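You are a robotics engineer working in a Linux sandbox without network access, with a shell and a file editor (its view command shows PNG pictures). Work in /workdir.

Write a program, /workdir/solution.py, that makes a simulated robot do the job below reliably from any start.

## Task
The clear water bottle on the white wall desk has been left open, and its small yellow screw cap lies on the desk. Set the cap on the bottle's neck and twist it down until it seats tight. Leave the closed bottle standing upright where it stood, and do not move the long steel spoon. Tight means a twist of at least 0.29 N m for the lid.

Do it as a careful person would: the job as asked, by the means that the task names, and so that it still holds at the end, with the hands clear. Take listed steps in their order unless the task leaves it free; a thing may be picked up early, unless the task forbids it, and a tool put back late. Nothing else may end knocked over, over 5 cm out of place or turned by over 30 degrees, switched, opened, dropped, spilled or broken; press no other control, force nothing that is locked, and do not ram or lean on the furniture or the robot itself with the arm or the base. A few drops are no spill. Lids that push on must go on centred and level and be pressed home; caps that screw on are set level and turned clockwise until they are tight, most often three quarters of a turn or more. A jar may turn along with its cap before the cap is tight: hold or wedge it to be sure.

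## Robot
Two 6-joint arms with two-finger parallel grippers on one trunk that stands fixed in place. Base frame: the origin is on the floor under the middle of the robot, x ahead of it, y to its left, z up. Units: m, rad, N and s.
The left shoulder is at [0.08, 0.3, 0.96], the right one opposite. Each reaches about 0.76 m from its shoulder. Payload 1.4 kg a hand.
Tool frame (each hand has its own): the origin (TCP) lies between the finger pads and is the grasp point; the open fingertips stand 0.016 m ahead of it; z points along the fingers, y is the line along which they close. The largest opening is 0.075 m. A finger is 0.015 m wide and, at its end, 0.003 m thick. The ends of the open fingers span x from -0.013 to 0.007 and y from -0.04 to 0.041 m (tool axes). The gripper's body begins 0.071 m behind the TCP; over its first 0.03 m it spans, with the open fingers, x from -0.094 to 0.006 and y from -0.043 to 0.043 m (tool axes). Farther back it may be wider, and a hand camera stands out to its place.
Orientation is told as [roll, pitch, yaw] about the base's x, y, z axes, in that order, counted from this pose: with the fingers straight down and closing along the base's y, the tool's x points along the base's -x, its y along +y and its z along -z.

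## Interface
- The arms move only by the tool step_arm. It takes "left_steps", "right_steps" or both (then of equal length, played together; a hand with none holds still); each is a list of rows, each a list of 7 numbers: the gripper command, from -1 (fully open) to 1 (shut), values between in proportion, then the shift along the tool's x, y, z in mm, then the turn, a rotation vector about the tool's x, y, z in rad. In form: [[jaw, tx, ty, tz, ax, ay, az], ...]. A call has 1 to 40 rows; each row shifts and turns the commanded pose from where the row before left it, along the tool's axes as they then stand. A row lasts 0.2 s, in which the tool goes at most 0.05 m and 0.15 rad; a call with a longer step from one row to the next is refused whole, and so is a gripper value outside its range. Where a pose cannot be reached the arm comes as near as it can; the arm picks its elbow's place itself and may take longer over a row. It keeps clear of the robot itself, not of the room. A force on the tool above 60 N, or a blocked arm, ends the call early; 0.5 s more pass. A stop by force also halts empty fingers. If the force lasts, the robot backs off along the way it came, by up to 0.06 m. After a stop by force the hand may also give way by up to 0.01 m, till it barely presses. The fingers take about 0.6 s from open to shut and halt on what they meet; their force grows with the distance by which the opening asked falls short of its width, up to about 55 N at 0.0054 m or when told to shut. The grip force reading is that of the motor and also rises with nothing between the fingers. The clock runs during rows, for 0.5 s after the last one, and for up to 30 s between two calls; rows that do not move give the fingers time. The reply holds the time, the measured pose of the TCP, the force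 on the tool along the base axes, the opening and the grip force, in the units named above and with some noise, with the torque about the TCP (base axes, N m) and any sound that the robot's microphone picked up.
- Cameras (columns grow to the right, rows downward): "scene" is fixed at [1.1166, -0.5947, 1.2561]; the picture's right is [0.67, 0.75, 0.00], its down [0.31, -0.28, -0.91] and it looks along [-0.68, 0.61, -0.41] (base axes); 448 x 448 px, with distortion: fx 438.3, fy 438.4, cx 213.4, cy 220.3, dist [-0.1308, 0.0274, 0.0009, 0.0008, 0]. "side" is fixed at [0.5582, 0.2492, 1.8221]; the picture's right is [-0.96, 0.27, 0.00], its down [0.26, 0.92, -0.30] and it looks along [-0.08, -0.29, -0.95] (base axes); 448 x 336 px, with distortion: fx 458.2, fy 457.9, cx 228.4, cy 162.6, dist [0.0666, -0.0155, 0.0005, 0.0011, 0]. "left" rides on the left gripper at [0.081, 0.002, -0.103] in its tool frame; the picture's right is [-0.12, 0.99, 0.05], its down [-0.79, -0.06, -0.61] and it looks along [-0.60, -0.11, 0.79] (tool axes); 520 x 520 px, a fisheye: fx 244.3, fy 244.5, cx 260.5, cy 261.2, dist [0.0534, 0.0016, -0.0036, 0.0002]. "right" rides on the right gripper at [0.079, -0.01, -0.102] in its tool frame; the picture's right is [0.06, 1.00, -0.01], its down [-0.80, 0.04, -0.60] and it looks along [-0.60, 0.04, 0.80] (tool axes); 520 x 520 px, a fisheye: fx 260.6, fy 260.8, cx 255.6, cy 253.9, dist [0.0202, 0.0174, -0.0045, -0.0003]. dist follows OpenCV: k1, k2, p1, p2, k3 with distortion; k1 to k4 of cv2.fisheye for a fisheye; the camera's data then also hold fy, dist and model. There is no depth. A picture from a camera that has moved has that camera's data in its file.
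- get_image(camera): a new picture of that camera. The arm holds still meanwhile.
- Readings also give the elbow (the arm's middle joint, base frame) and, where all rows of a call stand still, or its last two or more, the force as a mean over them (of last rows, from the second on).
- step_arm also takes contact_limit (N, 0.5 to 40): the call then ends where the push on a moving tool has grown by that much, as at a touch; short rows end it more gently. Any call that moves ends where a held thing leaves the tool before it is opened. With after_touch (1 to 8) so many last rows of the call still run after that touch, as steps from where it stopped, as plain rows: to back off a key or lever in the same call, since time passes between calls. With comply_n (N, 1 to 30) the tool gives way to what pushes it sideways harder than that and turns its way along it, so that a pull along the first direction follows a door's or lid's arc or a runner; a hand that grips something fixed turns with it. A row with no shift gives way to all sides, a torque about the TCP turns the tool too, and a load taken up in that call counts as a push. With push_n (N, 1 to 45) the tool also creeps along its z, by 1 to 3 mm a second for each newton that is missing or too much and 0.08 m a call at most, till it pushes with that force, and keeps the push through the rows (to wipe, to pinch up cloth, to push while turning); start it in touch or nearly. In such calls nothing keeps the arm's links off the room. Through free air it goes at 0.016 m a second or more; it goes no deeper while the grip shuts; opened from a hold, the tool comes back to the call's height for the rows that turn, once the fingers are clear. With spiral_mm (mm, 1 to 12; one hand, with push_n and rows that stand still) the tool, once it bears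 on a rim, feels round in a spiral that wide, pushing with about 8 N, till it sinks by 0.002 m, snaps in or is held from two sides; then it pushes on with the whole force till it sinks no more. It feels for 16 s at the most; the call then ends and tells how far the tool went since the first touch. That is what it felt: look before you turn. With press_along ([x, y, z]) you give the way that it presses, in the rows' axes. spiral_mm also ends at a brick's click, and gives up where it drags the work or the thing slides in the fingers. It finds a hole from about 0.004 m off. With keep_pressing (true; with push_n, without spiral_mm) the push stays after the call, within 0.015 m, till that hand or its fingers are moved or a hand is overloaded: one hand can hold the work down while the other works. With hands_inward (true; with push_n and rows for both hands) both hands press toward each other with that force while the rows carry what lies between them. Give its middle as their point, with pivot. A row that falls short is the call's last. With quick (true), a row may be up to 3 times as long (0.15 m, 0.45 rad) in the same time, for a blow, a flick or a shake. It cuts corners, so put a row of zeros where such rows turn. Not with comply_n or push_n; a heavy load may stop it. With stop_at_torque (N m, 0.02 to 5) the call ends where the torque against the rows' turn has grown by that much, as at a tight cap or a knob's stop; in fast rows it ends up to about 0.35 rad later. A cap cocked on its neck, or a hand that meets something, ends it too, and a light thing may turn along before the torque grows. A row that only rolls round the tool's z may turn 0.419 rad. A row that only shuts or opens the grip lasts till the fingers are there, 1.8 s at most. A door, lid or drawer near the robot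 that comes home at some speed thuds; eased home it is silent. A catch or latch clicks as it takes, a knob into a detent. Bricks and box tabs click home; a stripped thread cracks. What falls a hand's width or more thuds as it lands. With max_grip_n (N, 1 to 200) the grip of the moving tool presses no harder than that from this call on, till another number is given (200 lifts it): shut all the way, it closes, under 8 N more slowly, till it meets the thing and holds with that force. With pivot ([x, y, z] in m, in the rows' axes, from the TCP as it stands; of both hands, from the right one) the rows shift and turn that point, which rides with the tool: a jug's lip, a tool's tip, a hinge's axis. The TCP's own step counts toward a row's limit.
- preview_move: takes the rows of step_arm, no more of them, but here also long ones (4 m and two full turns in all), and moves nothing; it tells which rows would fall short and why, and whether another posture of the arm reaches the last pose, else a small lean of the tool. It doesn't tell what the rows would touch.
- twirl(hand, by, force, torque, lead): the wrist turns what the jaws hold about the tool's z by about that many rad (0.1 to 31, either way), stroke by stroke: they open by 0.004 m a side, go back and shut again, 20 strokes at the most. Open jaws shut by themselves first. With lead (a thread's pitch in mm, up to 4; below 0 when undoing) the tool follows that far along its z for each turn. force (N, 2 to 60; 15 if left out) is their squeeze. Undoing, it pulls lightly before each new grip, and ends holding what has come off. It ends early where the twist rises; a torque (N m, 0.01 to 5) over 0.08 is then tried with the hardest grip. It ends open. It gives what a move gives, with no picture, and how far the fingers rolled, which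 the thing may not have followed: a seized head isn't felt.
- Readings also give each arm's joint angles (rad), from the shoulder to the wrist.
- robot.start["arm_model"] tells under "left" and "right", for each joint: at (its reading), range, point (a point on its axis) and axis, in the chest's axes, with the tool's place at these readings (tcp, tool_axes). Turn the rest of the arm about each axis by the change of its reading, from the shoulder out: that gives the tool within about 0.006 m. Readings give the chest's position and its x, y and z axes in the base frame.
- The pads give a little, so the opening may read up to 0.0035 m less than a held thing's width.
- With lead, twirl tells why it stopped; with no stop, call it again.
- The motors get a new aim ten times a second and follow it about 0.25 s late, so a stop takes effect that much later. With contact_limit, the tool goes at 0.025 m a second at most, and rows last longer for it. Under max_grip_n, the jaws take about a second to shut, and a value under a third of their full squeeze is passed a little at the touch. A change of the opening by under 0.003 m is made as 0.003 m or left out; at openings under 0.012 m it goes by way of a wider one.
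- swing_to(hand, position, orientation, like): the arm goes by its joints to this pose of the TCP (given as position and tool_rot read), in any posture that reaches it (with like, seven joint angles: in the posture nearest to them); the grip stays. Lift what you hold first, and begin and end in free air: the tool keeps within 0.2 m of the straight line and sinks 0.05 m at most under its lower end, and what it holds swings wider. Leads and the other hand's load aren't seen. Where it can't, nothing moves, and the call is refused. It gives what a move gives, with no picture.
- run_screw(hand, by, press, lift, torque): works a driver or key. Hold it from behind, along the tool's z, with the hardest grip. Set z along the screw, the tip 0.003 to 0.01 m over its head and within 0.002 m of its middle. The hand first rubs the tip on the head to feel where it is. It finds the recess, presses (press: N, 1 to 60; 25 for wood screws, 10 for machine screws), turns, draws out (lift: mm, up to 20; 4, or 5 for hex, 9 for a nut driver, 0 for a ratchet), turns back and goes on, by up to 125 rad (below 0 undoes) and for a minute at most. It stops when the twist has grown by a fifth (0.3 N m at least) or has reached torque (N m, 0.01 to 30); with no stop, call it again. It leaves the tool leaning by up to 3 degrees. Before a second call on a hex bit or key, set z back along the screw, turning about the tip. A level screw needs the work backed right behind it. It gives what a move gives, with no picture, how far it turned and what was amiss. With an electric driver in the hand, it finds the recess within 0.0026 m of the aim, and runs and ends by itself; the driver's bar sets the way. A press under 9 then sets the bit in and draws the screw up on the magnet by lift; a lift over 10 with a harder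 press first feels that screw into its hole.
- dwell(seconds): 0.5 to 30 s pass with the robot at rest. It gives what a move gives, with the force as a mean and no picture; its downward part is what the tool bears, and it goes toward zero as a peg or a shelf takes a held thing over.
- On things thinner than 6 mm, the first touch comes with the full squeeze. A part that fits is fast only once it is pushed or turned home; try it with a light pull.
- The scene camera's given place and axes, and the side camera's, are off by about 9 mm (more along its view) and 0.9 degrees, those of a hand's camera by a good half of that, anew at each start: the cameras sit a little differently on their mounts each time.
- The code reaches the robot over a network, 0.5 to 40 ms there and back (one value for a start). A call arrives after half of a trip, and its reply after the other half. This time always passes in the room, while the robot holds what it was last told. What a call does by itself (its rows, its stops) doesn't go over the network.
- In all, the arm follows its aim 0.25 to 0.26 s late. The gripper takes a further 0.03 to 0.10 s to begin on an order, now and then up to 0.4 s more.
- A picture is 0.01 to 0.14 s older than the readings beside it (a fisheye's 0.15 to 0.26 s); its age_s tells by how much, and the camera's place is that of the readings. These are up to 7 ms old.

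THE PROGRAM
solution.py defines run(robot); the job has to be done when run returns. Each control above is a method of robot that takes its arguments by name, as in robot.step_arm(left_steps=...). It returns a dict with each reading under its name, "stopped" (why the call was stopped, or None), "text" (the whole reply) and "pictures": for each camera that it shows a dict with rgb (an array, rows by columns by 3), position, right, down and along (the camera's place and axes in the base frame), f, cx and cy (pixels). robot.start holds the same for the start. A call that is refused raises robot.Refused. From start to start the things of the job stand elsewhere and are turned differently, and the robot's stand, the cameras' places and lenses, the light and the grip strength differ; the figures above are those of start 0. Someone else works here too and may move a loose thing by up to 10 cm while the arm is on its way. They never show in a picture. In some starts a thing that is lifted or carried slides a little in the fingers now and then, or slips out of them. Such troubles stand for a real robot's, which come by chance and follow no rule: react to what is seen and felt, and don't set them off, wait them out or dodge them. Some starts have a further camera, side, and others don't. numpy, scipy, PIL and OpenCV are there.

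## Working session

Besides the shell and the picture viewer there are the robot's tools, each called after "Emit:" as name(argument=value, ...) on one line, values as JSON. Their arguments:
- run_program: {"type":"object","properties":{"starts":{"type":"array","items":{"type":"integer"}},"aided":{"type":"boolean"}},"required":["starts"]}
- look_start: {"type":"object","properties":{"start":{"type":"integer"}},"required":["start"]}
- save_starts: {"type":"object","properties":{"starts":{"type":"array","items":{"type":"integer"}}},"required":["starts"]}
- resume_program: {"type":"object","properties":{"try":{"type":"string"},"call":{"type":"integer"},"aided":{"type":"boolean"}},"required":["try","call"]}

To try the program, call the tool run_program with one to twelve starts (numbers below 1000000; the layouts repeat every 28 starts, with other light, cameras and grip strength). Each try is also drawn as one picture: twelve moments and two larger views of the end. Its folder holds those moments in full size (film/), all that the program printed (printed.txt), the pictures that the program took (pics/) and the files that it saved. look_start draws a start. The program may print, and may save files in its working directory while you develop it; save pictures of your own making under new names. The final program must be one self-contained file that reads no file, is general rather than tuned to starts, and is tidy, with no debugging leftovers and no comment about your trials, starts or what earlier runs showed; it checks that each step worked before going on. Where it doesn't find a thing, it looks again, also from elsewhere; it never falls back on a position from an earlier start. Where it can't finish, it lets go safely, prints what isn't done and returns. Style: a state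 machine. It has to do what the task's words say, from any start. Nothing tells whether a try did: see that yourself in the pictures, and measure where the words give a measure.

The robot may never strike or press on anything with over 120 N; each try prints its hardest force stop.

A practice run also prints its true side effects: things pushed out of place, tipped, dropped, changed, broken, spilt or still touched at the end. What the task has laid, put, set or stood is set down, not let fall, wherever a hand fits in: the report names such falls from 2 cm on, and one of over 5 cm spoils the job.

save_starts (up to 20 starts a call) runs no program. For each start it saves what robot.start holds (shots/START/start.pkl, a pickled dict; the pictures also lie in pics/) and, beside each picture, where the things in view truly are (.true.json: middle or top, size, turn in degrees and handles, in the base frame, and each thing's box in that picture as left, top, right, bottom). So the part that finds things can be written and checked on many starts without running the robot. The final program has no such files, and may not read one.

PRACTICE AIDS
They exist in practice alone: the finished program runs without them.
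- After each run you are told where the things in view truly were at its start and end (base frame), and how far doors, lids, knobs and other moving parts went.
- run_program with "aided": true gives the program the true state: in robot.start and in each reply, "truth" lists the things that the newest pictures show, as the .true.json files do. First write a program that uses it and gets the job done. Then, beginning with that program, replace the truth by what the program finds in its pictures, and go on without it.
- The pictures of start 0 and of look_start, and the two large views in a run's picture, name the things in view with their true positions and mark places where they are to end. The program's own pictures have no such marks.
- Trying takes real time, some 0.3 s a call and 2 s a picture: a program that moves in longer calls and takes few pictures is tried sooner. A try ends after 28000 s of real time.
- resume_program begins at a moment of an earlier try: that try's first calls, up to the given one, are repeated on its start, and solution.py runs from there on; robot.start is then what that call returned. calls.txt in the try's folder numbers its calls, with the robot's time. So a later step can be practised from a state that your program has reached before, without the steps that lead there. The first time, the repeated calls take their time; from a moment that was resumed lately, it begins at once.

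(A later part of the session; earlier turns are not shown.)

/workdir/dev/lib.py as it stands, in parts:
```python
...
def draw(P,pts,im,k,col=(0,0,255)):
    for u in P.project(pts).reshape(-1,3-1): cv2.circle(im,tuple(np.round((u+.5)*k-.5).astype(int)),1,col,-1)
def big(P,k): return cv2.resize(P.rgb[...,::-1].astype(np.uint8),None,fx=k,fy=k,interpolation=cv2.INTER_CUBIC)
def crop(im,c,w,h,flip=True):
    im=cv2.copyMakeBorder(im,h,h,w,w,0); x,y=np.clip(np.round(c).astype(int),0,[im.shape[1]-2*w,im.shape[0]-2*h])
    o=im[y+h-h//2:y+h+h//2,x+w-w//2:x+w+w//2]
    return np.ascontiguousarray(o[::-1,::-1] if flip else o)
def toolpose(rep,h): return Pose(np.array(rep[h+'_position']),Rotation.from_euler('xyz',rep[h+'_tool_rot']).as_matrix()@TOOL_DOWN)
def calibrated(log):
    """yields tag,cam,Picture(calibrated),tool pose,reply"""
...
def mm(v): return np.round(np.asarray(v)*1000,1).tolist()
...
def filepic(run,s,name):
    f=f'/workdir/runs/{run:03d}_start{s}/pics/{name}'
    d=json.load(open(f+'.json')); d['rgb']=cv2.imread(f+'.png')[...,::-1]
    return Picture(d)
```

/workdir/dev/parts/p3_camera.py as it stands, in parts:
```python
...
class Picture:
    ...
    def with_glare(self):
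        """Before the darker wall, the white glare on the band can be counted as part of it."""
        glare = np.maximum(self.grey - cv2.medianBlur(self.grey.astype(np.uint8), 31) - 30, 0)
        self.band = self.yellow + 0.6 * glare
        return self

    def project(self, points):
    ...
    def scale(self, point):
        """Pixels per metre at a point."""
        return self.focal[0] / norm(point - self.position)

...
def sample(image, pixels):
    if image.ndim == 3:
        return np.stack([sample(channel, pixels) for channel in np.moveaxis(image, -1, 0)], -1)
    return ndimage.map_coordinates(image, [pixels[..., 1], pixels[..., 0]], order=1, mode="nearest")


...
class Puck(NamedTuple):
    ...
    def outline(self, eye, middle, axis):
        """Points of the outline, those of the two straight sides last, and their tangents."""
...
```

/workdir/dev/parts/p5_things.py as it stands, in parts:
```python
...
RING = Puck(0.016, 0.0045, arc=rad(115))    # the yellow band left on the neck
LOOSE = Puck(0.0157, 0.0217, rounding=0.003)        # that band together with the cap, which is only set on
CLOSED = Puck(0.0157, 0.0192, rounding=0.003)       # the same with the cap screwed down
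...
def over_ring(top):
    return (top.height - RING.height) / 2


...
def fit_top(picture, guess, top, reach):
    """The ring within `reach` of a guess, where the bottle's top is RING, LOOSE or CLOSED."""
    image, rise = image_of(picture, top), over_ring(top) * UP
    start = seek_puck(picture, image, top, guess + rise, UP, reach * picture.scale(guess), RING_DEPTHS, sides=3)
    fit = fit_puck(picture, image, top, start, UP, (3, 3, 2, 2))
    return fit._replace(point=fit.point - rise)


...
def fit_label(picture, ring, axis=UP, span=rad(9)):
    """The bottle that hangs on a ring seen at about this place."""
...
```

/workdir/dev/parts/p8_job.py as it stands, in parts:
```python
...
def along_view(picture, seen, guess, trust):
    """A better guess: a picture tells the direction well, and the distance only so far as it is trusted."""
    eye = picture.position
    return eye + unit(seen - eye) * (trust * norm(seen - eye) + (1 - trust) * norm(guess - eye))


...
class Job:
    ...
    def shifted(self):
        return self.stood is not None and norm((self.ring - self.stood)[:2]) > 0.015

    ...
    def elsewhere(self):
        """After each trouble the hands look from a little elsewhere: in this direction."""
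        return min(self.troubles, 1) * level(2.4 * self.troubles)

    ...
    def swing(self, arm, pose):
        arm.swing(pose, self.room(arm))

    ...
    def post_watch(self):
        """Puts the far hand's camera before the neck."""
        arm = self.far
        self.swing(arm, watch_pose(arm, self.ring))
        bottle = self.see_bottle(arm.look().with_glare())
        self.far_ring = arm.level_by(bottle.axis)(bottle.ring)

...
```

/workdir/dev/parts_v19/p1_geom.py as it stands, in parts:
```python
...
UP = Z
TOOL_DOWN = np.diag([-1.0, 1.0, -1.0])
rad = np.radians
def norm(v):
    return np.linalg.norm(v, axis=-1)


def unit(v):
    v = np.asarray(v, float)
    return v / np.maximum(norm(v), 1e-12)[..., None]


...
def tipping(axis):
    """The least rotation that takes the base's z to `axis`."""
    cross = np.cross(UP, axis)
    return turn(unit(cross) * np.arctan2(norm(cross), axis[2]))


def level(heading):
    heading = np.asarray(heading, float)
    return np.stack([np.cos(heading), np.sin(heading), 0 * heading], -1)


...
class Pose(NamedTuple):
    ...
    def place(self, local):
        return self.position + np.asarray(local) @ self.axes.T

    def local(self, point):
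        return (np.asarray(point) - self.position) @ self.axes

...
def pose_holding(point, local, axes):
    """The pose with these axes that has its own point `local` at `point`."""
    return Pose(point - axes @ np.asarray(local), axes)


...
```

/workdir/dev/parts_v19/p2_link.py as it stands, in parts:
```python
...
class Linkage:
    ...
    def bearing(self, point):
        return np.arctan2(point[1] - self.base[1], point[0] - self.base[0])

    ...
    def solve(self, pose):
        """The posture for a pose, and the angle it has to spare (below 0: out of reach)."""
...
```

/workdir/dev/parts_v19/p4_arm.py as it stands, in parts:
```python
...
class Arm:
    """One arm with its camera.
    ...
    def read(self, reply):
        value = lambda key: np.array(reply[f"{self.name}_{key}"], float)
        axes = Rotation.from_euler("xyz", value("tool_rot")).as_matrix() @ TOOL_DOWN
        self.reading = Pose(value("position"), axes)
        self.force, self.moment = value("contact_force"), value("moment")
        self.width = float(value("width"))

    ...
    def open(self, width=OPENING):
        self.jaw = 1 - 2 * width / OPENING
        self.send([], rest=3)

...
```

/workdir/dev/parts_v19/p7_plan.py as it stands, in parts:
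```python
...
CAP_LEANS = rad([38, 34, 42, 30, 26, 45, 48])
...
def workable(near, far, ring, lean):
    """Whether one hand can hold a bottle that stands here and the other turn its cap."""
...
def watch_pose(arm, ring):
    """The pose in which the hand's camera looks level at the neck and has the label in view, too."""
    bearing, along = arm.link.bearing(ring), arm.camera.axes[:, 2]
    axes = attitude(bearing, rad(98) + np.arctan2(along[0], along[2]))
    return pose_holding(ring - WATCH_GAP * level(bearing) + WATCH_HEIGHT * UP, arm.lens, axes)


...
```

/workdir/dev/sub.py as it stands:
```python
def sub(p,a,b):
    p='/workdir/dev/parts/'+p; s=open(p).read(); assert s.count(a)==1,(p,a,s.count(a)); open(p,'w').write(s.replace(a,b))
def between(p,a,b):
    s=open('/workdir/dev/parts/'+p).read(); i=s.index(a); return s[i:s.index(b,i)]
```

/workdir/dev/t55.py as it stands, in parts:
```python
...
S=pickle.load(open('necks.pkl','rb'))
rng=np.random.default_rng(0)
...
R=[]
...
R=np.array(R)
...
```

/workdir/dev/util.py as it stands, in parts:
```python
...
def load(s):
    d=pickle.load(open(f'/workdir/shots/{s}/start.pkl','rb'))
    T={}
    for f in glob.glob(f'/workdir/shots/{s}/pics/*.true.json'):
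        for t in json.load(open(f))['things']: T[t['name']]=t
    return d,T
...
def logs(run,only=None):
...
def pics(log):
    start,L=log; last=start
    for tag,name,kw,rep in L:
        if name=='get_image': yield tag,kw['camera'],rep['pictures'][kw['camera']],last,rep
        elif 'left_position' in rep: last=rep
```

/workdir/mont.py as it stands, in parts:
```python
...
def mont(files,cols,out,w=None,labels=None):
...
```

```bash
cd /workdir/dev; cat > t63.py <<'E'
from lib import *
class FakeRobot:
    def __init__(s,start): s.start=start
d,T=load(0); r=FakeRobot(d); L,R=Arm(r,'left'),Arm(r,'right'); rng=np.random.default_rng(0)
z=np.array(T['water bottle']['centre'])[2]+0.092; print(z)
out=[]
while len(out)<400:
    ring=np.array([rng.uniform(0.45,0.8),rng.uniform(-0.05,0.4),z+rng.uniform(-0.02,0.02)])
    R.skew=np.eye(3)
    if not any(workable(L,R,ring,l) for l in CAP_LEANS): continue
    R.skew=tipping(unit([*(rad(2.2)*rng.normal(size=2)),1])).T
    row=[*ring[:2]]
    for off in ([0,0,0],[0,0,0.02],[0,0,-0.02],[0,0,0.04],0.02*level(R.link.bearing(ring)),-0.02*level(R.link.bearing(ring))):
        row.append(R.solve(watch_pose(R,ring).shifted(np.array(off)))[1])
    out.append(row)
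print(np.percentile(out,[0,5,50,100],axis=0).round(2))
E
python t63.py
```

```text
0.9349999999999999
[[ 0.45 -0.05  0.55  0.61  0.49  0.64  0.61  0.49]
 [ 0.45 -0.03  0.71  0.77  0.65  0.83  0.77  0.64]
 [ 0.51  0.14  1.22  1.23  1.19  1.22  1.22  1.15]
 [ 0.6   0.32  1.51  1.49  1.51  1.49  1.5   1.5 ]]
```

```bash
cd /workdir/dev; python - <<'E'
from sub import *
sub('p8_job.py',"""        self.swing(arm, watch_pose(arm, self.ring))
""","""        self.swing(arm, watch_pose(arm, self.ring).shifted(0.015 * self.elsewhere[1] * UP))
""")
E
cat faults.py | head -12; ./build.sh
```

```text
FAULTS = {}
SHORT = False
def inject(job, robot):
    T = robot.truth()
    faults = FAULTS.get(round(T['water bottle']['yaw']), '') if 'water bottle' in T else ''
    print('faults:', faults) if faults else None
    def once(name, before=None, after=None, nth=1):
        f = getattr(Job, name); n = [0]
        def g(self):
            n[0] += 1
            if before and n[0] == nth: before()
1581 ../solution.py
```

Emit:
run_program(starts=[542679,830835,112,66,1412], aided=true)

```text
start 542679: the program ran to its end; ended at 722 s after 387 calls; force stops 0; side effects: none; picture: runs/034_start542679/film.png
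truly, at the start (base frame, m): water bottle middle [0.462, 0.267, 0.838], turned 13.0 degrees; long spoon middle [0.763, -0.031, 0.734], turned 35.0 degrees; lid middle [0.622, 0.111, 0.738], turned -45.0 degrees
truly, at the end (base frame, m): water bottle middle [0.462, 0.267, 0.838], turned 10.0 degrees; long spoon middle [0.763, -0.031, 0.734], turned 35.0 degrees; lid middle [0.462, 0.267, 0.942], turned 27.0 degrees
truly, parts that move: hamper lid turns from 0 (shut) to 60 (open) degrees: -0 at the start, -0 to -0 on the way, -0 at the end; cardboard box left flap turns from -90 (shut) to 60 (open) degrees: 13.1 at the start, 13.1 to 13.1 on the way, 13.1 at the end
Trouble: the cap is not where it was
Trouble: the cap is not to be seen
Trouble: the cap is not to be seen
Trouble: the cap is not to be seen
Trouble: the bottle is not where it was
Trouble: the bottle is not where it was
Done: the cap was turned by 279 degrees, until the twist read 0.68 N m, and the bottle stands where it stood.

start 830835: the program ran to its end; ended at 399 s after 304 calls; force stops 0; side effects: none; picture: runs/034_start830835/film.png
truly, at the start (base frame, m): water bottle middle [0.509, 0.021, 0.844], turned 135.0 degrees; long spoon middle [0.711, -0.161, 0.739], turned 28.0 degrees; lid middle [0.589, -0.003, 0.744], turned -52.0 degrees; earthenware pot middle [0.817, -0.3, 0.775], turned -64.0 degrees
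truly, at the end (base frame, m): water bottle middle [0.508, 0.022, 0.844], turned 134.0 degrees; long spoon middle [0.711, -0.161, 0.739], turned 28.0 degrees; lid middle [0.508, 0.022, 0.947], turned 21.0 degrees
truly, parts that move: cardboard box left flap turns from -90 (shut) to 60 (open) degrees: 29.6 at the start, 29.6 to 29.6 on the way, 29.6 at the end; hamper lid turns from 0 (shut) to 60 (open) degrees: -0 at the start, -0 to -0 on the way, -0 at the end
Done: the cap was turned by 273 degrees, until the twist read 0.69 N m, and the bottle stands where it stood.

start 112: the program ran to its end; ended at 296 s after 239 calls; force stops 0; side effects: none; picture: runs/034_start112/film.png
truly, at the start (base frame, m): water bottle middle [0.511, 0.193, 0.843], turned 108.0 degrees; long spoon middle [0.779, -0.141, 0.739], turned 29.0 degrees; lid middle [0.656, 0.016, 0.743], turned -51.0 degrees
truly, at the end (base frame, m): water bottle middle [0.512, 0.193, 0.843], turned 107.0 degrees; long spoon middle [0.779, -0.141, 0.739], turned 29.0 degrees; lid middle [0.512, 0.193, 0.947], turned 23.0 degrees
truly, parts that move: cardboard box left flap turns from -90 (shut) to 60 (open) degrees: 34.9 at the start, 34.9 to 34.9 on the way, 34.9 at the end; hamper lid turns from 0 (shut) to 60 (open) degrees: -0 at the start, -0 to -0 on the way, -0 at the end
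Done: the cap was turned by 271 degrees, until the twist read 0.72 N m, and the bottle stands where it stood.

start 66: the program ran to its end; ended at 387 s after 298 calls; force stops 0; side effects: none; picture: runs/034_start66/film.png
truly, at the start (base frame, m): water bottle middle [0.643, 0.192, 0.843], turned 120.0 degrees; long spoon middle [0.791, -0.087, 0.739], turned 32.0 degrees; lid middle [0.659, 0.063, 0.743], turned -48.0 degrees
truly, at the end (base frame, m): water bottle middle [0.646, 0.193, 0.843], turned 119.0 degrees; long spoon middle [0.791, -0.087, 0.739], turned 32.0 degrees; lid middle [0.646, 0.193, 0.947], turned 7.0 degrees
truly, parts that move: cardboard box left flap turns from -90 (shut) to 60 (open) degrees: 42.1 at the start, 42.1 to 42.1 on the way, 42.1 at the end; hamper lid turns from 0 (shut) to 60 (open) degrees: -0 at the start, -0 to -0 on the way, -0 at the end
Done: the cap was turned by 274 degrees, until the twist read 0.65 N m, and the bottle stands where it stood.

start 1412: the program ran to its end; ended at 349 s after 269 calls; force stops 0; side effects: none; picture: runs/034_start1412/film.png
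truly, at the start (base frame, m): water bottle middle [0.49, 0.156, 0.839], turned 65.0 degrees; long spoon middle [0.783, -0.051, 0.735], turned 35.0 degrees; lid middle [0.643, 0.091, 0.739], turned -45.0 degrees
truly, at the end (base frame, m): water bottle middle [0.485, 0.157, 0.839], turned 60.0 degrees; long spoon middle [0.783, -0.051, 0.735], turned 35.0 degrees; lid middle [0.485, 0.157, 0.943], turned 3.0 degrees
truly, parts that move: cardboard box left flap turns from -90 (shut) to 60 (open) degrees: 39.9 at the start, 39.9 to 39.9 on the way, 39.9 at the end; hamper lid turns from 0 (shut) to 60 (open) degrees: -0 at the start, -0 to -0 on the way, -0 at the end
Done: the cap was turned by 271 degrees, until the twist read 0.66 N m, and the bottle stands where it stood.
```

```bash
cd /workdir; grep -v nudge runs/034_start542679/trace.txt | cut -c1-190 | head -120; cat runs/033_start542679/printed.txt | head -20
```

```text
rise
survey
 sight left 0 [470.6, 265.6, 948.8] 0.72 False [158.7, -154.8, -194.6]
 sight left 1 [468.3, 253.7, 935.2] 0.68 False [162.7, -155.1, -193.4]
study
  bottle [1.8, -0.5, -4.7] 0.66 [-3.6, 0.5] False T: b[462.0, 267.0, 838.0] t0 y13.0 | lid[160.0, -156.0, -192.5] t0 y-45.0
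plan
 plan [464.8, 266.1, 939.8] [628.6, 109.7, 744.8] 0.0 [0.0, 0.0, 0.0] 38.0
pick_cap
  cap [-4.9, -4.5, 5.3] 0.99 [0.3, 1.8]
  cap [-0.8, -3.5, -0.1] 1.0 [-0.3, 1.9]
  cap [-0.6, -0.1, -0.1] 0.99 [0.0, 2.1]
  cap [-0.2, 0.4, 0.3] 0.97 [0.5, 1.9]
  miss [0.6, 1.1, -1.1]
  width 0.0303
    in hand [2.7, -0.1, -1.5] 0.93 [-0.6, 1.6] 0.0303
  held [2.8, -0.1, -1.6] T: b[462.0, 267.0, 838.0] t0 y13.0 | lid[107.0, -139.0, -126.5] t0 y-45.0
bring_cap
    in hand [3.0, -0.1, -2.2] 0.95 [-2.7, 1.3] 0.0303
  ring [-2.1, 4.3, 2.5] 0.77
  bottle [-7.5, 11.8, 12.2] 0.53 [1.3, -3.6] False T: b[462.0, 267.0, 838.0] t0 y13.0 | lid[-22.0, 13.0, 78.5] t3 y-61.0
    in hand [2.9, -0.1, -2.2] 0.92 [-1.7, 1.9] 0.0303
    shares 0.92 0.88 0.84 0.93 [-1.7, 1.9] [-2.1, 2.2] [-0.0, 3.4, 34.5]
  gauge [1.3, 2.4, 33.9] T: b[462.0, 267.0, 838.0] t0 y13.0 | lid[1.0, 3.0, 34.5] t2 y-60.0
seat_cap
    in hand [3.0, -0.1, -2.2] 0.9 [-1.7, 1.9] 0.0303
    shares 0.9 0.84 0.84 0.96 [-1.7, 1.9] [-2.1, 2.4] [0.4, 3.1, 34.3]
  gauge [1.3, 2.4, 33.9] T: b[462.0, 267.0, 838.0] t0 y13.0 | lid[1.0, 3.0, 34.5] t2 y-60.0
    in hand [3.0, -0.1, -2.1] 0.9 [-0.3, 1.9] 0.0303
    shares 0.9 0.79 0.81 0.88 [-0.3, 1.9] [-0.2, 1.9] [-1.6, 0.7, 24.9]
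  gauge [-0.3, -0.3, 24.2] T: b[462.0, 267.0, 838.0] t0 y13.0 | lid[0.0, 0.0, 24.5] t2 y-60.0
    in hand [3.1, -0.1, -2.0] 0.92 [0.4, 1.7] 0.0303
    shares 0.92 0.53 0.77 0.97 [0.4, 1.7] [-0.4, 0.7] [0.7, -0.5, 12.6]
  gauge [0.1, 0.0, 13.2] T: b[462.0, 268.0, 839.0] t1 y13.0 | lid[2.0, 1.0, 13.5] t1 y-60.0
hold_bottle
  body [-3.4, 1.9, -2.9] 0.71 [0.3, -0.2]
  body [-0.3, 4.1, -1.4] 0.69 [0.6, -0.4]
  body [1.7, -1.4, -5.8] 0.46 [0.6, -0.3]
  body [-2.8, 3.3, 1.7] 0.41 [0.4, -0.2]
  miss [-0.4, 1.7, 0.2]
  width 0.0608 T: b[463.0, 267.0, 839.0] t1 y12.0 | lid[1.0, 2.0, 13.5] t1 y-60.0
twist
  twist 10 7 9 13 6 12 10 5 11 11 | 23.9 [0.8, 2.1, -2.6] 0.0303 T: b[463.0, 267.0, 839.0] t1 y12.0 | lid[1.0, 1.0, 13.5] t1 y-85.0
regrip
  cap [-0.6, -1.7, 5.1] 0.99 [0.2, 0.6]
  miss [-3.1, -1.1, -2.9]
  cap [-1.0, -0.0, 0.5] 0.96 [-0.1, 0.7]
  miss [0.5, -0.0, 0.3]
twist
  twist 9 8 5 12 9 9 11 6 5 9 11 16 4 7 9 19 12 13 16 10 10 13 | 78.1 [-0.2, 2.5, -5.5] 0.0303 T: b[463.0, 267.0, 839.0] t1 y12.0 | lid[1.0, 0.0, 12.5] t1 y-139.0
regrip
  cap [-0.7, -0.9, -0.5] 0.97 [0.2, 0.2]
  miss [-0.6, -0.9, 0.6]
twist
  twist 8 8 5 4 15 6 16 10 8 11 12 14 11 17 11 19 15 11 10 15 17 11 | 132.0 [-0.2, 3.3, -5.4] 0.0304 T: b[463.0, 267.0, 839.0] t1 y12.0 | lid[1.0, 0.0, 12.5] t1 y168.0
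regrip
  cap [-0.2, 0.1, -0.6] 0.99 [0.1, 0.1]
  miss [0.3, -1.2, 1.2]
twist
  twist 10 3 14 9 13 17 9 1 10 13 8 8 9 10 11 13 11 10 22 10 15 13 | 186.7 [0.1, 1.2, -5.3] 0.0304 T: b[463.0, 267.0, 839.0] t1 y12.0 | lid[2.0, -1.0, 11.5] t1 y115.0
regrip
  cap [0.0, -0.2, -0.9] 0.9 [-0.3, 0.5]
  miss [-0.4, -1.7, 0.3]
twist
  twist 10 4 8 9 14 7 11 8 9 10 14 16 15 13 10 11 10 11 20 18 21 6 | 241.1 [-0.8, 2.3, -5.4] 0.0306 T: b[463.0, 267.0, 839.0] t0 y12.0 | lid[1.0, -1.0, 11.5] t0 y61.0
regrip
  cap [-0.1, -0.1, -0.7] 0.97 [-0.4, 0.2]
  miss [1.5, -0.3, 0.8]
twist
  twist 9 11 6 11 15 11 8 15 12 15 23 14 22 47 70 | 275.6 [0.3, 1.7, -2.3] 0.0306 T: b[464.0, 266.0, 839.0] t0 y11.0 | lid[0.0, 0.0, 10.5] t0 y28.0
let_go
study
  bottle [25.1, -3.5, -4.1] 0.41 [10.7, -2.0] False T: b[463.0, 267.0, 838.0] t0 y12.0 | lid[0.0, 0.0, 11.5] t0 y29.0
plan
 plan [509.5, 257.5, 960.5] [622.0, 102.0, 750.3] 0.0 [0.0, 0.0, 0.0] 38.0
pick_cap
  cap [20.7, 13.5, -2.1] 0.29 [0.4, 2.2]
TROUBLE the cap is not where it was T: b[463.0, 267.0, 838.0] t0 y12.0 | lid[0.0, 0.0, 11.5] t0 y29.0
recover
survey
 sight left 0 [493.9, 263.8, 962.8] 0.65 True None
study
  bottle [20.6, -4.6, -23.1] 0.46 [-2.2, 2.2] False T: b[463.0, 267.0, 838.0] t0 y12.0 | lid[0.0, 0.0, 11.5] t0 y29.0
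plan
TROUBLE the cap is not to be seen T: b[463.0, 267.0, 838.0] t0 y12.0 | lid[0.0, 0.0, 11.5] t0 y29.0
recover
survey
 sight left 0 [489.2, 264.7, 953.7] 0.49 True None
 sight left 2 [483.1, 275.6, 947.6] 0.73 True None
study
  bottle [-0.5, 0.5, -11.4] 0.46 [-7.0, -1.0] True T: b[463.0, 267.0, 838.0] t0 y12.0 | lid[0.0, 0.0, 11.5] t0 y29.0
plan
resume
  bottle [-17.4, 8.8, 14.9] 0.43 [-1.4, -2.6] False T: b[463.0, 267.0, 838.0] t0 y12.0 | lid[0.0, 0.0, 11.5] t0 y29.0
hold_bottle
  body [-4.0, 3.2, 1.6] 0.7 [0.3, -0.2]
  body [1.5, 0.7, -6.0] 0.64 [0.0, 0.0]
  body [-5.2, 0.1, 0.5] 0.49 [0.8, -0.5]
  body [-7.0, 0.8, 1.4] 0.42 [0.7, -0.4]
  miss [0.6, 0.6, 0.7]
  width 0.0608 T: b[463.0, 267.0, 839.0] t0 y11.0 | lid[0.0, 0.0, 10.5] t0 y28.0
reach_cap
  ring [-4.5, 0.7, 2.4] 0.79
  cap [-5.8, 4.5, 5.6] 0.97 [-1.1, -0.1]
  cap [-4.6, 2.6, 2.4] 0.97 [-1.1, 0.3]
  cap [-2.7, 1.3, 0.6] 1.0 [-1.3, 1.2]
  miss [-0.8, -0.4, -1.9]
twist
  twist 38 75 | 277.4 [0.3, 2.1, -0.8] 0.0306 T: b[463.0, 267.0, 839.0] t0 y11.0 | lid[0.0, 0.0, 10.5] t0 y27.0
let_go
study
  bottle [23.1, -7.2, 2.3] 0.42 [7.7, -2.7] False T: b[463.0, 267.0, 838.0] t0 y11.0 | lid[0.0, 0.0, 11.5] t0 y28.0
plan
TROUBLE the cap is not to be seen T: b[463.0, 267.0, 838.0] t0 y11.0 | lid[0.0, 0.0, 11.5] t0 y28.0
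recover
survey
 sight left 0 [488.8, 260.3, 956.0] 0.6 True None
study
  bottle [23.3, -4.3, -17.1] 0.48 [0.4, 4.1] False T: b[463.0, 267.0, 838.0] t0 y11.0 | lid[0.0, 0.0, 11.5] t0 y28.0
plan
Trouble: the bottle is not where it was
Trouble: the bottle is not where it was
Trouble: the bottle is not where it was
Trouble: the bottle is not where it was
Trouble: the bottle is not where it was
Trouble: the bottle is not where it was
Trouble: the bottle is not where it was
Trouble: the bottle is not where it was
Trouble: the bottle is not where it was
Trouble: the bottle is not where it was
Trouble: the bottle is not where it was
Not done: the cap is not on the bottle; the cap is not tight
```

```bash
cd /workdir; grep -v nudge runs/034_start542679/trace.txt | cut -c1-150 | tail -n +121; cd dev; cat > t64.py <<'E'
from lib import *
s=542679; log=logs(34,s)[s]; ims=[];lab=[]; S=[]
for n,(tag,c,P,T,rep) in enumerate(calibrated(log)):
    if tag!='study': continue
    g=T.place(0.135*Z); S.append((P,g))
    f={t:fit_top(P,g,t,0.04) for t in (RING,LOOSE,CLOSED)}
    print(n,[(round(v.share,2),mm(norm(v.point-P.position)),round(float(v.contrast),1)) for v in f.values()],mm(norm(g-P.position)))
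    im=big(P,5)
    for t,col in ((RING,(0,0,255)),(CLOSED,(255,0,0))):
        draw(P,t.outline(P.position,f[t].point+over_ring(t)*UP,UP)[0],im,5,col)
    ims.append(crop(im,P.project(f[CLOSED].point)*5,330,330)); lab.append(n)
pickle.dump(S,open('t64.pkl','wb'))
mont(ims,4,'/workdir/m1.png',labels=lab)
E
python t64.py
```

```text
TROUBLE the cap is not to be seen T: b[463.0, 267.0, 838.0] t0 y11.0 | lid[0.0, 0.0, 11.5] t0 y28.0
recover
survey
 sight left 0 [490.1, 266.6, 961.2] 0.62 True None
 sight left 2 [484.6, 277.8, 950.8] 0.65 True None
study
  bottle [3.5, -1.5, -19.3] 0.51 [-7.7, -1.0] True T: b[463.0, 267.0, 838.0] t0 y11.0 | lid[0.0, 0.0, 11.5] t0 y28.0
plan
resume
  bottle [-18.6, 11.0, 8.4] 0.17 [0.7, 1.2] True T: b[463.0, 267.0, 838.0] t0 y11.0 | lid[0.0, 0.0, 11.5] t0 y28.0
TROUBLE the bottle is not where it was T: b[463.0, 267.0, 838.0] t0 y11.0 | lid[0.0, 0.0, 11.5] t0 y28.0
recover
survey
 sight left 0 [470.7, 261.6, 942.3] 0.66 True None
 sight left 1 [466.6, 252.7, 930.1] 0.67 True None
 sight left 2 [471.8, 269.7, 930.3] 0.58 True None
study
  bottle [-0.1, 1.8, -1.2] 0.63 [-1.6, 0.1] True T: b[463.0, 267.0, 838.0] t0 y11.0 | lid[0.0, 0.0, 11.5] t0 y28.0
plan
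resume
  bottle [-11.5, 9.4, 3.1] 0.11 [0.7, 0.8] True T: b[463.0, 267.0, 838.0] t0 y11.0 | lid[0.0, 0.0, 11.5] t0 y28.0
TROUBLE the bottle is not where it was T: b[463.0, 267.0, 838.0] t0 y11.0 | lid[0.0, 0.0, 11.5] t0 y28.0
recover
survey
 sight left 0 [465.9, 265.3, 939.9] 0.67 True None
 sight left 1 [468.1, 256.0, 924.5] 0.63 True None
 sight left 2 [467.6, 271.9, 924.4] 0.7 True None
study
  bottle [7.5, -2.3, -6.5] 0.57 [2.0, 0.7] True T: b[463.0, 267.0, 838.0] t0 y11.0 | lid[0.0, 0.0, 11.5] t0 y28.0
plan
resume
  bottle [-24.9, 4.0, 7.1] 0.33 [-0.8, -2.0] True T: b[463.0, 267.0, 838.0] t0 y11.0 | lid[0.0, 0.0, 11.5] t0 y28.0
hold_bottle
  body [-3.3, 2.8, 0.3] 0.67 [1.7, -1.1]
  body [-10.1, 2.9, 7.5] 0.67 [-0.3, 0.2]
  body [-1.7, -0.5, -7.9] 0.4 [-0.4, 0.2]
  body [2.3, 3.8, 4.0] 0.39 [0.0, 0.0]
  miss [1.9, 2.4, -1.0]
  width 0.0607 T: b[463.0, 267.0, 839.0] t0 y11.0 | lid[-1.0, 0.0, 10.5] t0 y28.0
reach_cap
  ring [-8.9, -0.3, 0.9] 0.79
  cap [-7.0, 5.9, 6.2] 0.97 [-1.6, -1.7]
  cap [-4.8, 2.6, 3.3] 0.97 [-1.4, -0.9]
  cap [-3.2, 1.3, 1.2] 0.99 [-1.9, -0.0]
  miss [1.7, -0.7, -1.1]
twist
  twist 37 68 | 279.1 [0.3, 2.2, -0.5] 0.0307 T: b[463.0, 267.0, 839.0] t0 y10.0 | lid[0.0, 0.0, 10.5] t0 y26.0
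let_go
study
  bottle [12.3, -0.1, -3.9] 0.6 [-0.3, 0.4] True T: b[462.0, 267.0, 838.0] t0 y10.0 | lid[0.0, 0.0, 11.5] t0 y27.0
plan
leave
4 [(np.float64(0.7), 240.5, 20.1), (np.float64(0.49), 243.5, 15.0), (np.float64(0.51), 245.9, 14.8)] 241.6
30 [(np.float64(0.67), 279.6, 35.7), (np.float64(0.67), 256.6, 36.4), (np.float64(0.6), 250.9, 36.4)] 241.6
36 [(np.float64(0.75), 265.2, 35.7), (np.float64(0.67), 259.2, 36.7), (np.float64(0.6), 254.6, 37.1)] 241.6
41 [(np.float64(0.63), 263.9, 37.9), (np.float64(0.64), 250.6, 35.8), (np.float64(0.62), 245.8, 35.8)] 241.6
51 [(np.float64(0.62), 268.5, 37.5), (np.float64(0.66), 249.4, 35.8), (np.float64(0.63), 243.8, 35.9)] 241.6
56 [(np.float64(0.71), 263.9, 36.2), (np.float64(0.7), 256.4, 36.2), (np.float64(0.64), 248.7, 36.3)] 241.6
61 [(np.float64(0.7), 265.7, 35.0), (np.float64(0.67), 258.9, 35.2), (np.float64(0.6), 251.9, 35.1)] 241.6
67 [(np.float64(0.63), 265.4, 34.9), (np.float64(0.64), 250.2, 36.1), (np.float64(0.62), 244.1, 36.0)] 241.6
73 [(np.float64(0.73), 269.9, 34.5), (np.float64(0.7), 251.4, 35.8), (np.float64(0.66), 249.5, 34.6)] 241.6
83 [(np.float64(0.74), 274.8, 35.1), (np.float64(0.68), 255.8, 36.0), (np.float64(0.6), 252.0, 35.9)] 241.6
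```

View /workdir/m1.png

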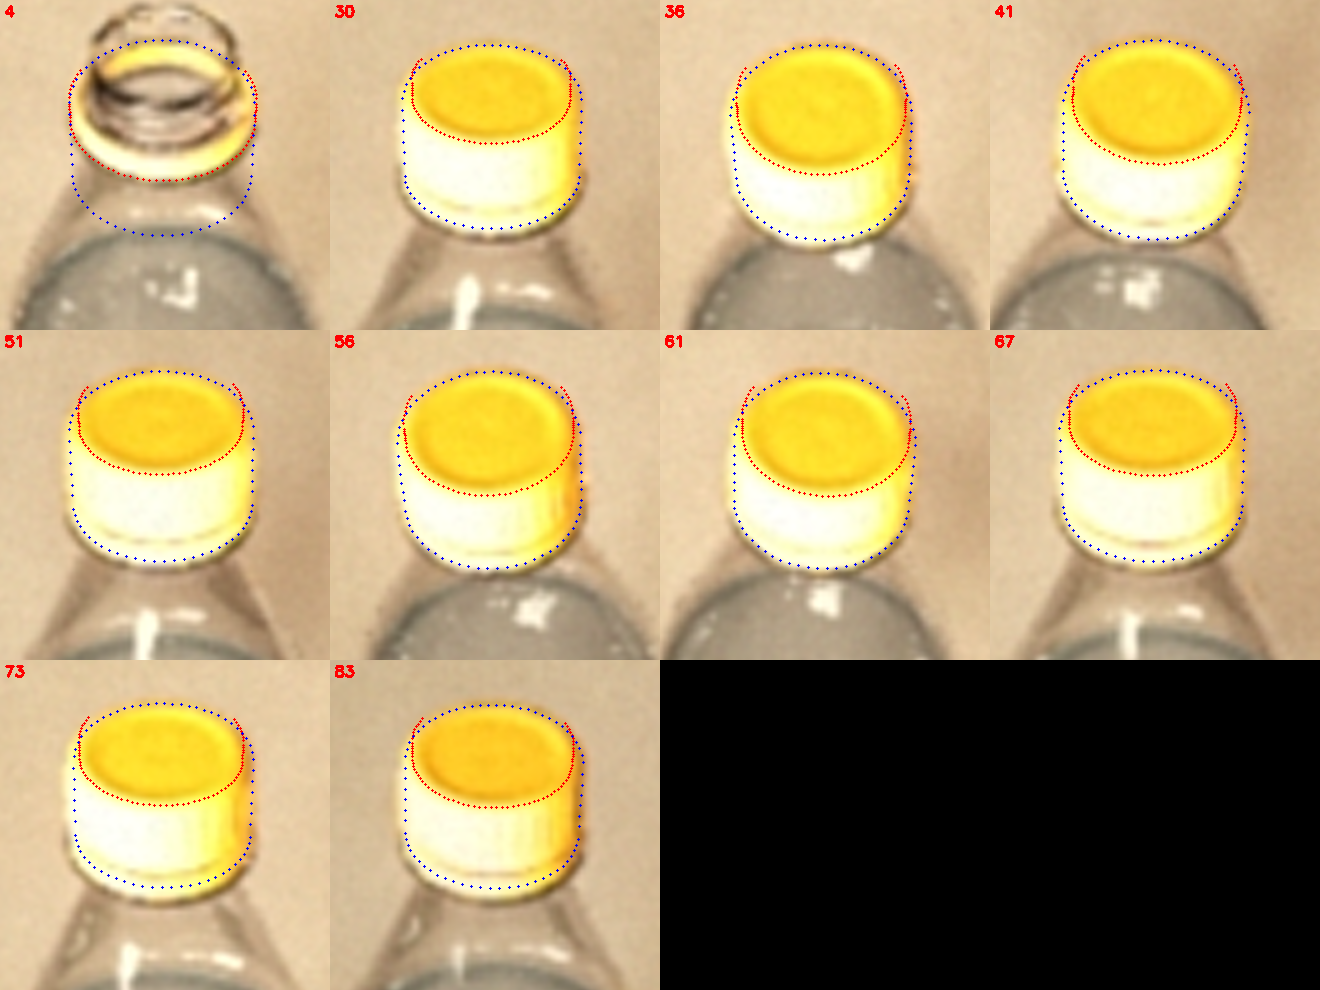

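```bash
cd /workdir; ls runs/033_start830835/pics | grep png | head -12 | tr '\n' ' '; ls runs/033_start830835; head -12 runs/033_start830835/calls.txt | cut -c1-160; cat runs/033_start830835/pics/000_left.json | cut -c1-600; ls dev/*.pkl; cat dev/t57.py | cut -c1-200; df -h . | tail -1
```

```text
000_left.png 000_right.png 000_scene.png 000_side.png 005_left.png 008_right.png 011_left.png 014_left.png 017_left.png 019_left.png 022_left.png 024_left.png calls.txt
film
film.png
pics
printed.txt
solution.py
1 3.0 s step_arm
2 5.3 s step_arm
3 9.9 s step_arm
4 10.0 s get_image
5 16.3 s step_arm
6 16.3 s get_image
7 25.7 s step_arm
8 25.7 s get_image
9 36.0 s step_arm
10 36.0 s get_image
11 45.8 s step_arm
12 45.8 s get_image
{"position": [0.3132, 0.3013, 0.9987], "right": [0.0712, 0.9904, -0.1193], "down": [0.7819, 0.0188, 0.6231], "along": [0.6193, -0.1377, -0.773], "f": 256.3, "cx": 264.9, "cy": 258.8, "fy": 256.5, "dist": [0.0662, -0.0008, -0.0035, 0.0], "model": "fisheye", "age_s": 0.182}
dev/bare.pkl
dev/necks.pkl
dev/t59.pkl
dev/t62.pkl
dev/t64.pkl
dev/watch.pkl
dev/watch2.pkl
from lib import *
import final_v18 as O
ims=[];lab=[]
for s,name,ring in ((542679,'047_right',[0.462,0.267,0.9305]),(542679,'099_right',[0.462,0.267,0.9305]),(830835,'089_right',[0.462,0.14,0.9365]),(830835,'114_right',[0.462,0.14,0.9365])):
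    P=filepic(33,s,name); ring=np.array(ring)
    im=big(P,2); draw(P,ring[None],im,2,(255,0,0))
    for M,col in((O,(0,255,0)),(sys.modules['lib'],(0,0,255))):
        fits=[M.fit_top(P,ring,t,0.04) for t in (M.RING,M.LOOSE,M.CLOSED)]
        b=M.fit_bottle(P,ring,0.04); print(s,name,[(mm(f.point),round(f.share,2)) for f in fits],round(b.match,2),b.capped)
        draw(P,bottle_pts(b),im,2,col)
    b=find_bottle(P); print('   anywhere',b and (mm(b.ring),b.match))
    ims.append(crop(im,P.project(ring-0.05*UP)*2,400,560)); lab.append(f'{s} {name}')
mont(ims,4,'/workdir/m1.png',labels=lab)
/dev/vda        252G   11G   71G  13% /
```

```bash
cd /workdir/dev; cat > t65.py <<'E'
from lib import *
S=[]
for d in sorted(glob.glob('/workdir/runs/0*_start*')):
    run=int(d.split('/')[-1][:3]); s=int(d.split('_start')[1].split('_')[0])
    if run<14 or run in(19,20,21,22,26) or not os.path.isdir(d+'/pics'): continue
    near='right' if s%28==24 else 'left'
    fs=sorted((f.split('/')[-1][:-5] for f in glob.glob(d+f'/pics/*_{near}.json')),key=lambda f:int(f.split('_')[0]))
    j=lambda f:json.load(open(f'{d}/pics/{f}.json'))
    cam=lambda j:Pose(np.array(j['position']),Rotation.from_matrix(np.array([j['right'],j['down'],j['along']]).T).as_matrix())
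    L=logs(run,s)
    if L:
        pos=np.array([j(f)['position'] for f in fs]); capped=False; st=L[s][0]; T0=toolpose(st,near); C0=cam(st['pictures'][near])
        for tag,c,p,last,rep in pics(L[s]):
            capped|=tag=='regrip'
            if c!=near or tag not in('survey','study','shift_bottle','put_back'): continue
            i=np.argmin(norm(pos-p['position']))
            if norm(pos[i]-p['position'])>2e-4: continue
            C=cam(p); T=pose_holding(C.position,T0.local(C0.position),C.axes@C0.axes.T@T0.axes)
            S.append((run,s,fs[i],tag,capped,last[near+'_width'],T.position,T.axes))
    elif 'Done' in open(d+'/printed.txt').read():
        T0=Pose(np.array([0.398,0.301 if near=='left' else -0.301,0.886]),TOOL_DOWN); C0=cam(j(fs[0]))
        for f,capped in((fs[4],False),(fs[-1],True)):
            C=cam(j(f)); T=pose_holding(C.position,T0.local(C0.position),C.axes@C0.axes.T@T0.axes)
            if abs(T.place(0.135*Z)[2]-0.94)<0.035: S.append((run,s,f,'study',capped,0.075,T.position,T.axes))
pickle.dump(S,open('near.pkl','wb'))
from collections import Counter
print(Counter((x[3],x[4]) for x in S),len({x[1] for x in S}))
E
time python t65.py
```

```text
Counter({('shift_bottle', False): 752, ('survey', False): 339, ('study', False): 235, ('put_back', True): 203, ('study', True): 134, ('survey', True): 21}) 130
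real	0m3.857s
user	0m1.504s
sys	0m2.050s
```

```bash
cd /workdir/dev; cat > t66.py <<'E'
import os; os.environ['OMP_NUM_THREADS']=os.environ['OPENBLAS_NUM_THREADS']='1'
from lib import *
from multiprocessing import Pool
cv2.setNumThreads(1)
S=[x for x in pickle.load(open('near.pkl','rb')) if x[3]=='study']
def one(x):
    P=filepic(*x[:3]); g=Pose(*x[6:]).place(0.135*Z)
    f={t:fit_top(P,g,t,0.04) for t in (RING,LOOSE,CLOSED)}
    u=np.rint(P.project(f[CLOSED if x[4] else RING].point)).astype(int)
    w=P.rgb[max(u[1]-45,0):u[1]+45,max(u[0]-45,0):u[0]+45]; m=w[...,:2].min(-1)
    return [x[4],*[v.share for v in f.values()],*[1000*norm(v.point-P.position) for v in f.values()],np.median(m),np.percentile(m,75),(m>=250).mean(),*u]
if __name__=='__main__':
    R=np.array(Pool(2).map(one,S)); pickle.dump(R,open('t66.pkl','wb'))
    for c in (0,1):
        print(np.percentile(R[R[:,0]==c,1:10],[0,2,10,50,90,98,100],axis=0).round(2))
    ims=[];lab=[]
    def add(order,n):
        seen=set()
        for i in order:
            if S[i][1] in seen: continue
            seen.add(S[i][1]); P=filepic(*S[i][:3]); ims.append(crop(big(P,3),R[i,-2:]*3,210,210)); lab.append(f'{S[i][1]} {R[i,1]:.2f} {R[i,3]:.2f}')
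            if len(seen)==n: break
    add(np.argsort(np.where(R[:,0]==1,R[:,3],9)),6); add(np.argsort(np.where(R[:,0]==0,R[:,1],9)),6); add(np.argsort(-R[:,8]),6); add(np.argsort(-R[:,9]),6)
    mont(ims,6,'/workdir/m1.png',labels=lab)
E
time python t66.py
```

```text
[[  0.7    0.33   0.29 226.29 215.94 215.14  73.   125.     0.  ]
 [  0.82   0.34   0.34 231.02 228.54 228.34  98.84 132.36   0.  ]
 [  0.92   0.38   0.38 234.48 235.33 235.46 129.   145.     0.  ]
 [  1.     0.47   0.48 245.75 246.72 246.87 163.   172.     0.  ]
 [  1.     0.49   0.51 253.59 259.54 260.22 193.6  200.6    0.01]
 [  1.     0.53   0.53 258.18 268.99 266.26 219.32 225.96   0.03]
 [  1.     0.62   0.58 270.53 298.93 309.38 242.   254.     0.41]]
[[  0.56   0.64   0.59 232.58 241.43 232.21  95.   126.     0.  ]
 [  0.59   0.67   0.6  240.38 248.71 238.41 117.64 136.3    0.  ]
 [  0.64   0.85   0.89 245.25 251.95 242.11 141.   154.3    0.  ]
 [  0.89   0.95   1.   257.51 262.31 251.42 169.   178.     0.  ]
 [  0.92   1.     1.   271.15 271.82 259.61 197.7  205.7    0.06]
 [  0.92   1.     1.   295.57 275.53 265.91 207.7  215.38   0.1 ]
 [  0.93   1.     1.   304.57 279.05 267.72 243.   251.     0.33]]
real	0m48.392s
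user	1m31.672s
sys	0m1.591s
```

View /workdir/m1.png

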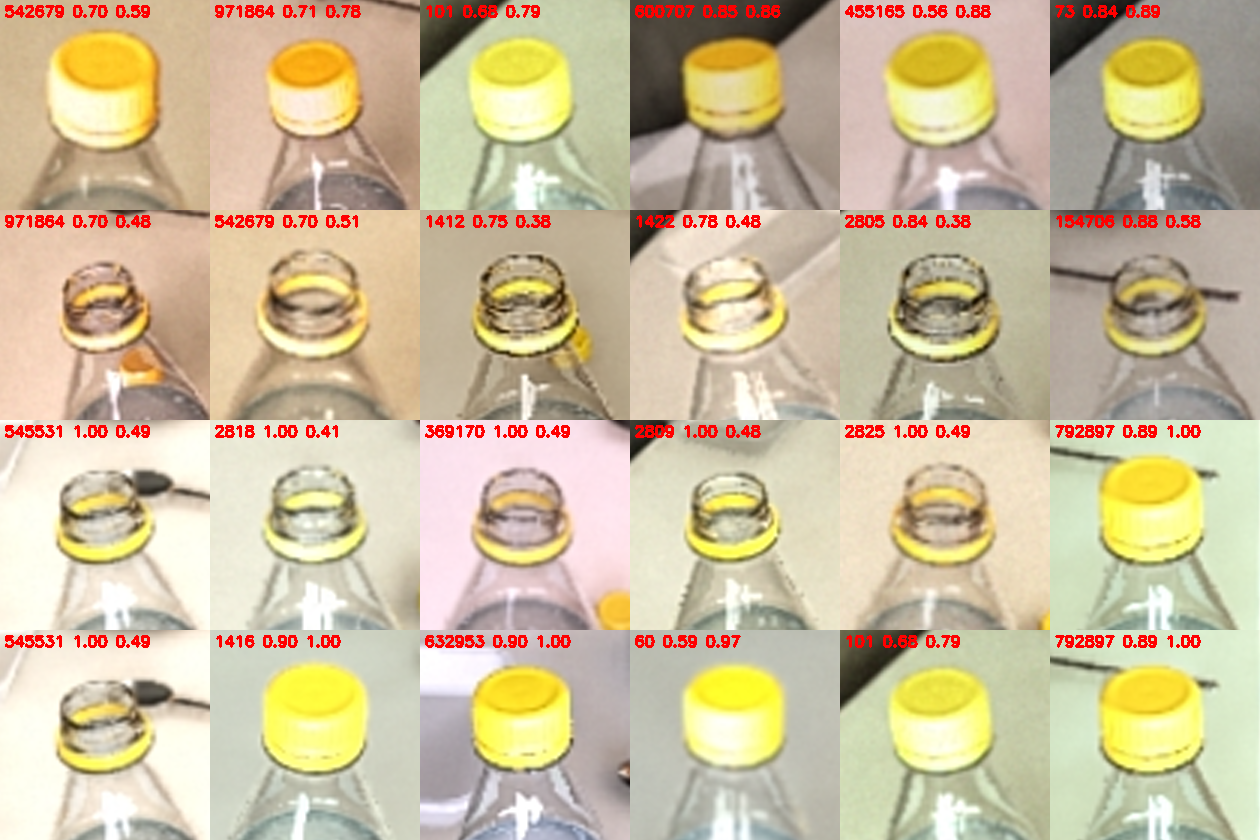

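```bash
cd /workdir/dev; cat > t67.py <<'E'
import os; os.environ['OMP_NUM_THREADS']=os.environ['OPENBLAS_NUM_THREADS']='1'
from lib import *
from multiprocessing import Pool
cv2.setNumThreads(1)
S=[x for x in pickle.load(open('near.pkl','rb')) if x[3]=='study']
R0=pickle.load(open('t66.pkl','rb')); W=pickle.load(open('watch2.pkl','rb'))
def variants(P,g):
    y=P.yellow; m=P.rgb[...,:2].min(-1); B=P.rgb[...,2]
    px=P.project(g)+0.035*P.scale(g)*level(np.arange(0,6.28,0.1))[:,:2]
    bg=lambda im:np.percentile(sample(im,px),65)
    e=np.maximum(m-bg(m)-12,0)
    return [y, y+0.6*np.maximum(P.grey-cv2.medianBlur(P.grey.astype(np.uint8),31)-30,0),
       np.maximum(y,np.where(e>0,bg(y)+np.minimum(1.5*e,80),-99)), y+np.minimum(1.5*e,80), y+e, y+1.5*e]
def one(x):
    if len(x)==3:
        P=filepic(*x).with_glare(); g=P.position+0.24*unit(P.axes[:,2]*[1,1,0])-0.02*UP; g=along_view(P,fit_top(P,g,RING,0.05).point,g,0); kind=2
    else: P=filepic(*x[:3]); g=Pose(*x[6:]).place(0.135*Z); kind=int(x[4])
    true=CLOSED if kind==1 else RING
    g=along_view(P,fit_top(P,g,true,0.04).point,g,0); ref=norm(fit_label(P,fit_label(P,g).ring).ring-P.position)
    out=[]
    for im in variants(P,g):
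        P.yellow=P.band=im
        f={t:fit_top(P,g+0.005,t,0.03) for t in (RING,CLOSED)}
        out.append([kind,f[RING].share,f[CLOSED].share,1000*(norm(f[true].point-P.position)-ref),norm(P.project(f[true].point)-P.project(g))])
    return out
if __name__=='__main__':
    hard=np.where(R0[:,0]==1,R0[:,3],R0[:,1]); idx=sorted({*np.argsort(hard)[:60],*np.argsort(-R0[:,8])[:12],*range(0,len(S),6)})
    J=[S[i] for i in idx]+[(*k,L[0]) for i,(k,L) in enumerate(W.items()) if i%2==0 or k[1] in(542679,112,66,830835)]
    R=np.array(Pool(2).map(one,J)); pickle.dump((J,R),open('t67.pkl','wb'))
    for kind in range(3):
        print('kind',kind,(R[:,0,0]==kind).sum())
        for v in range(R.shape[1]):
            r=R[R[:,0,0]==kind,v]; p=lambda c,q,d=2:np.percentile(r[:,c],q).round(d)
            print(' ',v,'ring',p(1,[0,5,50,100]),'closed',p(2,[0,5,50,95,100]),'depth',p(3,[0,5,50,95,100],0),'px',p(4,[50,100],1))
E
time python t67.py
```

```text
kind 0 66
  0 ring [0.7  0.79 0.97 1.  ] closed [0.29 0.36 0.47 0.52 0.58] depth [-16. -13.  -7.  -0.   8.] px [0. 0.]
  1 ring [0.75 0.86 0.98 1.  ] closed [0.3  0.37 0.47 0.53 0.64] depth [-17. -13.  -7.  -0.   6.] px [0.1 0.7]
  2 ring [0.77 0.89 0.99 1.  ] closed [0.32 0.38 0.48 0.56 0.63] depth [-18. -13.  -7.  -1.   3.] px [0.  1.5]
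  3 ring [0.67 0.81 0.96 1.  ] closed [0.27 0.37 0.47 0.57 0.63] depth [-15. -11.  -6.   4.  15.] px [0.5 1.4]
  4 ring [0.7  0.82 0.97 1.  ] closed [0.27 0.37 0.47 0.58 0.63] depth [-15. -11.  -6.   1.   9.] px [0.5 1.4]
  5 ring [0.68 0.79 0.96 1.  ] closed [0.27 0.37 0.47 0.57 0.63] depth [-15. -11.  -6.   3.  14.] px [0.5 1.5]
kind 1 55
  0 ring [0.55 0.61 0.89 0.92] closed [0.6  0.6  0.95 1.   1.  ] depth [-12. -10.  -3.   5.  10.] px [0.  0.1]
  1 ring [0.58 0.63 0.89 0.92] closed [0.56 0.67 0.96 1.   1.  ] depth [-11.  -9.  -3.   5.  12.] px [0.  0.3]
  2 ring [0.59 0.63 0.89 0.93] closed [0.86 0.93 0.97 1.   1.  ] depth [-11.  -9.  -3.   6.  10.] px [0.  1.1]
  3 ring [0.6  0.64 0.89 0.95] closed [0.88 0.93 0.99 1.   1.  ] depth [-7. -6.  1. 12. 17.] px [0.3 1.5]
  4 ring [0.59 0.6  0.89 0.93] closed [0.89 0.9  1.   1.   1.  ] depth [-7. -6.  0. 11. 18.] px [0.2 1.5]
  5 ring [0.6  0.64 0.89 0.95] closed [0.88 0.93 0.99 1.   1.  ] depth [-6. -6.  1. 13. 19.] px [0.3 1.5]
kind 2 59
  0 ring [0.67 0.72 0.9  1.  ] closed [0.33 0.37 0.44 0.53 0.63] depth [-9. -5.  6. 17. 85.] px [0.2 4.4]
  1 ring [0.75 0.78 0.9  1.  ] closed [0.36 0.4  0.45 0.66 0.73] depth [-7. -1.  8. 16. 21.] px [0.  0.2]
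  2 ring [0.67 0.72 0.86 0.99] closed [0.34 0.42 0.56 0.68 0.73] depth [-10.  -8.   4.  12.  18.] px [0.3 0.8]
  3 ring [0.53 0.63 0.82 1.  ] closed [0.32 0.41 0.56 0.7  0.74] depth [-11.  -8.   3.  21.  47.] px [0.3 3. ]
  4 ring [0.66 0.72 0.86 1.  ] closed [0.41 0.43 0.56 0.68 0.7 ] depth [-8. -2.  8. 18. 26.] px [0.1 0.7]
  5 ring [0.64 0.68 0.85 1.  ] closed [0.37 0.45 0.58 0.69 0.71] depth [-8. -1.  8. 25. 55.] px [0.1 2.7]
real	1m55.817s
user	3m40.295s
sys	0m4.298s
```

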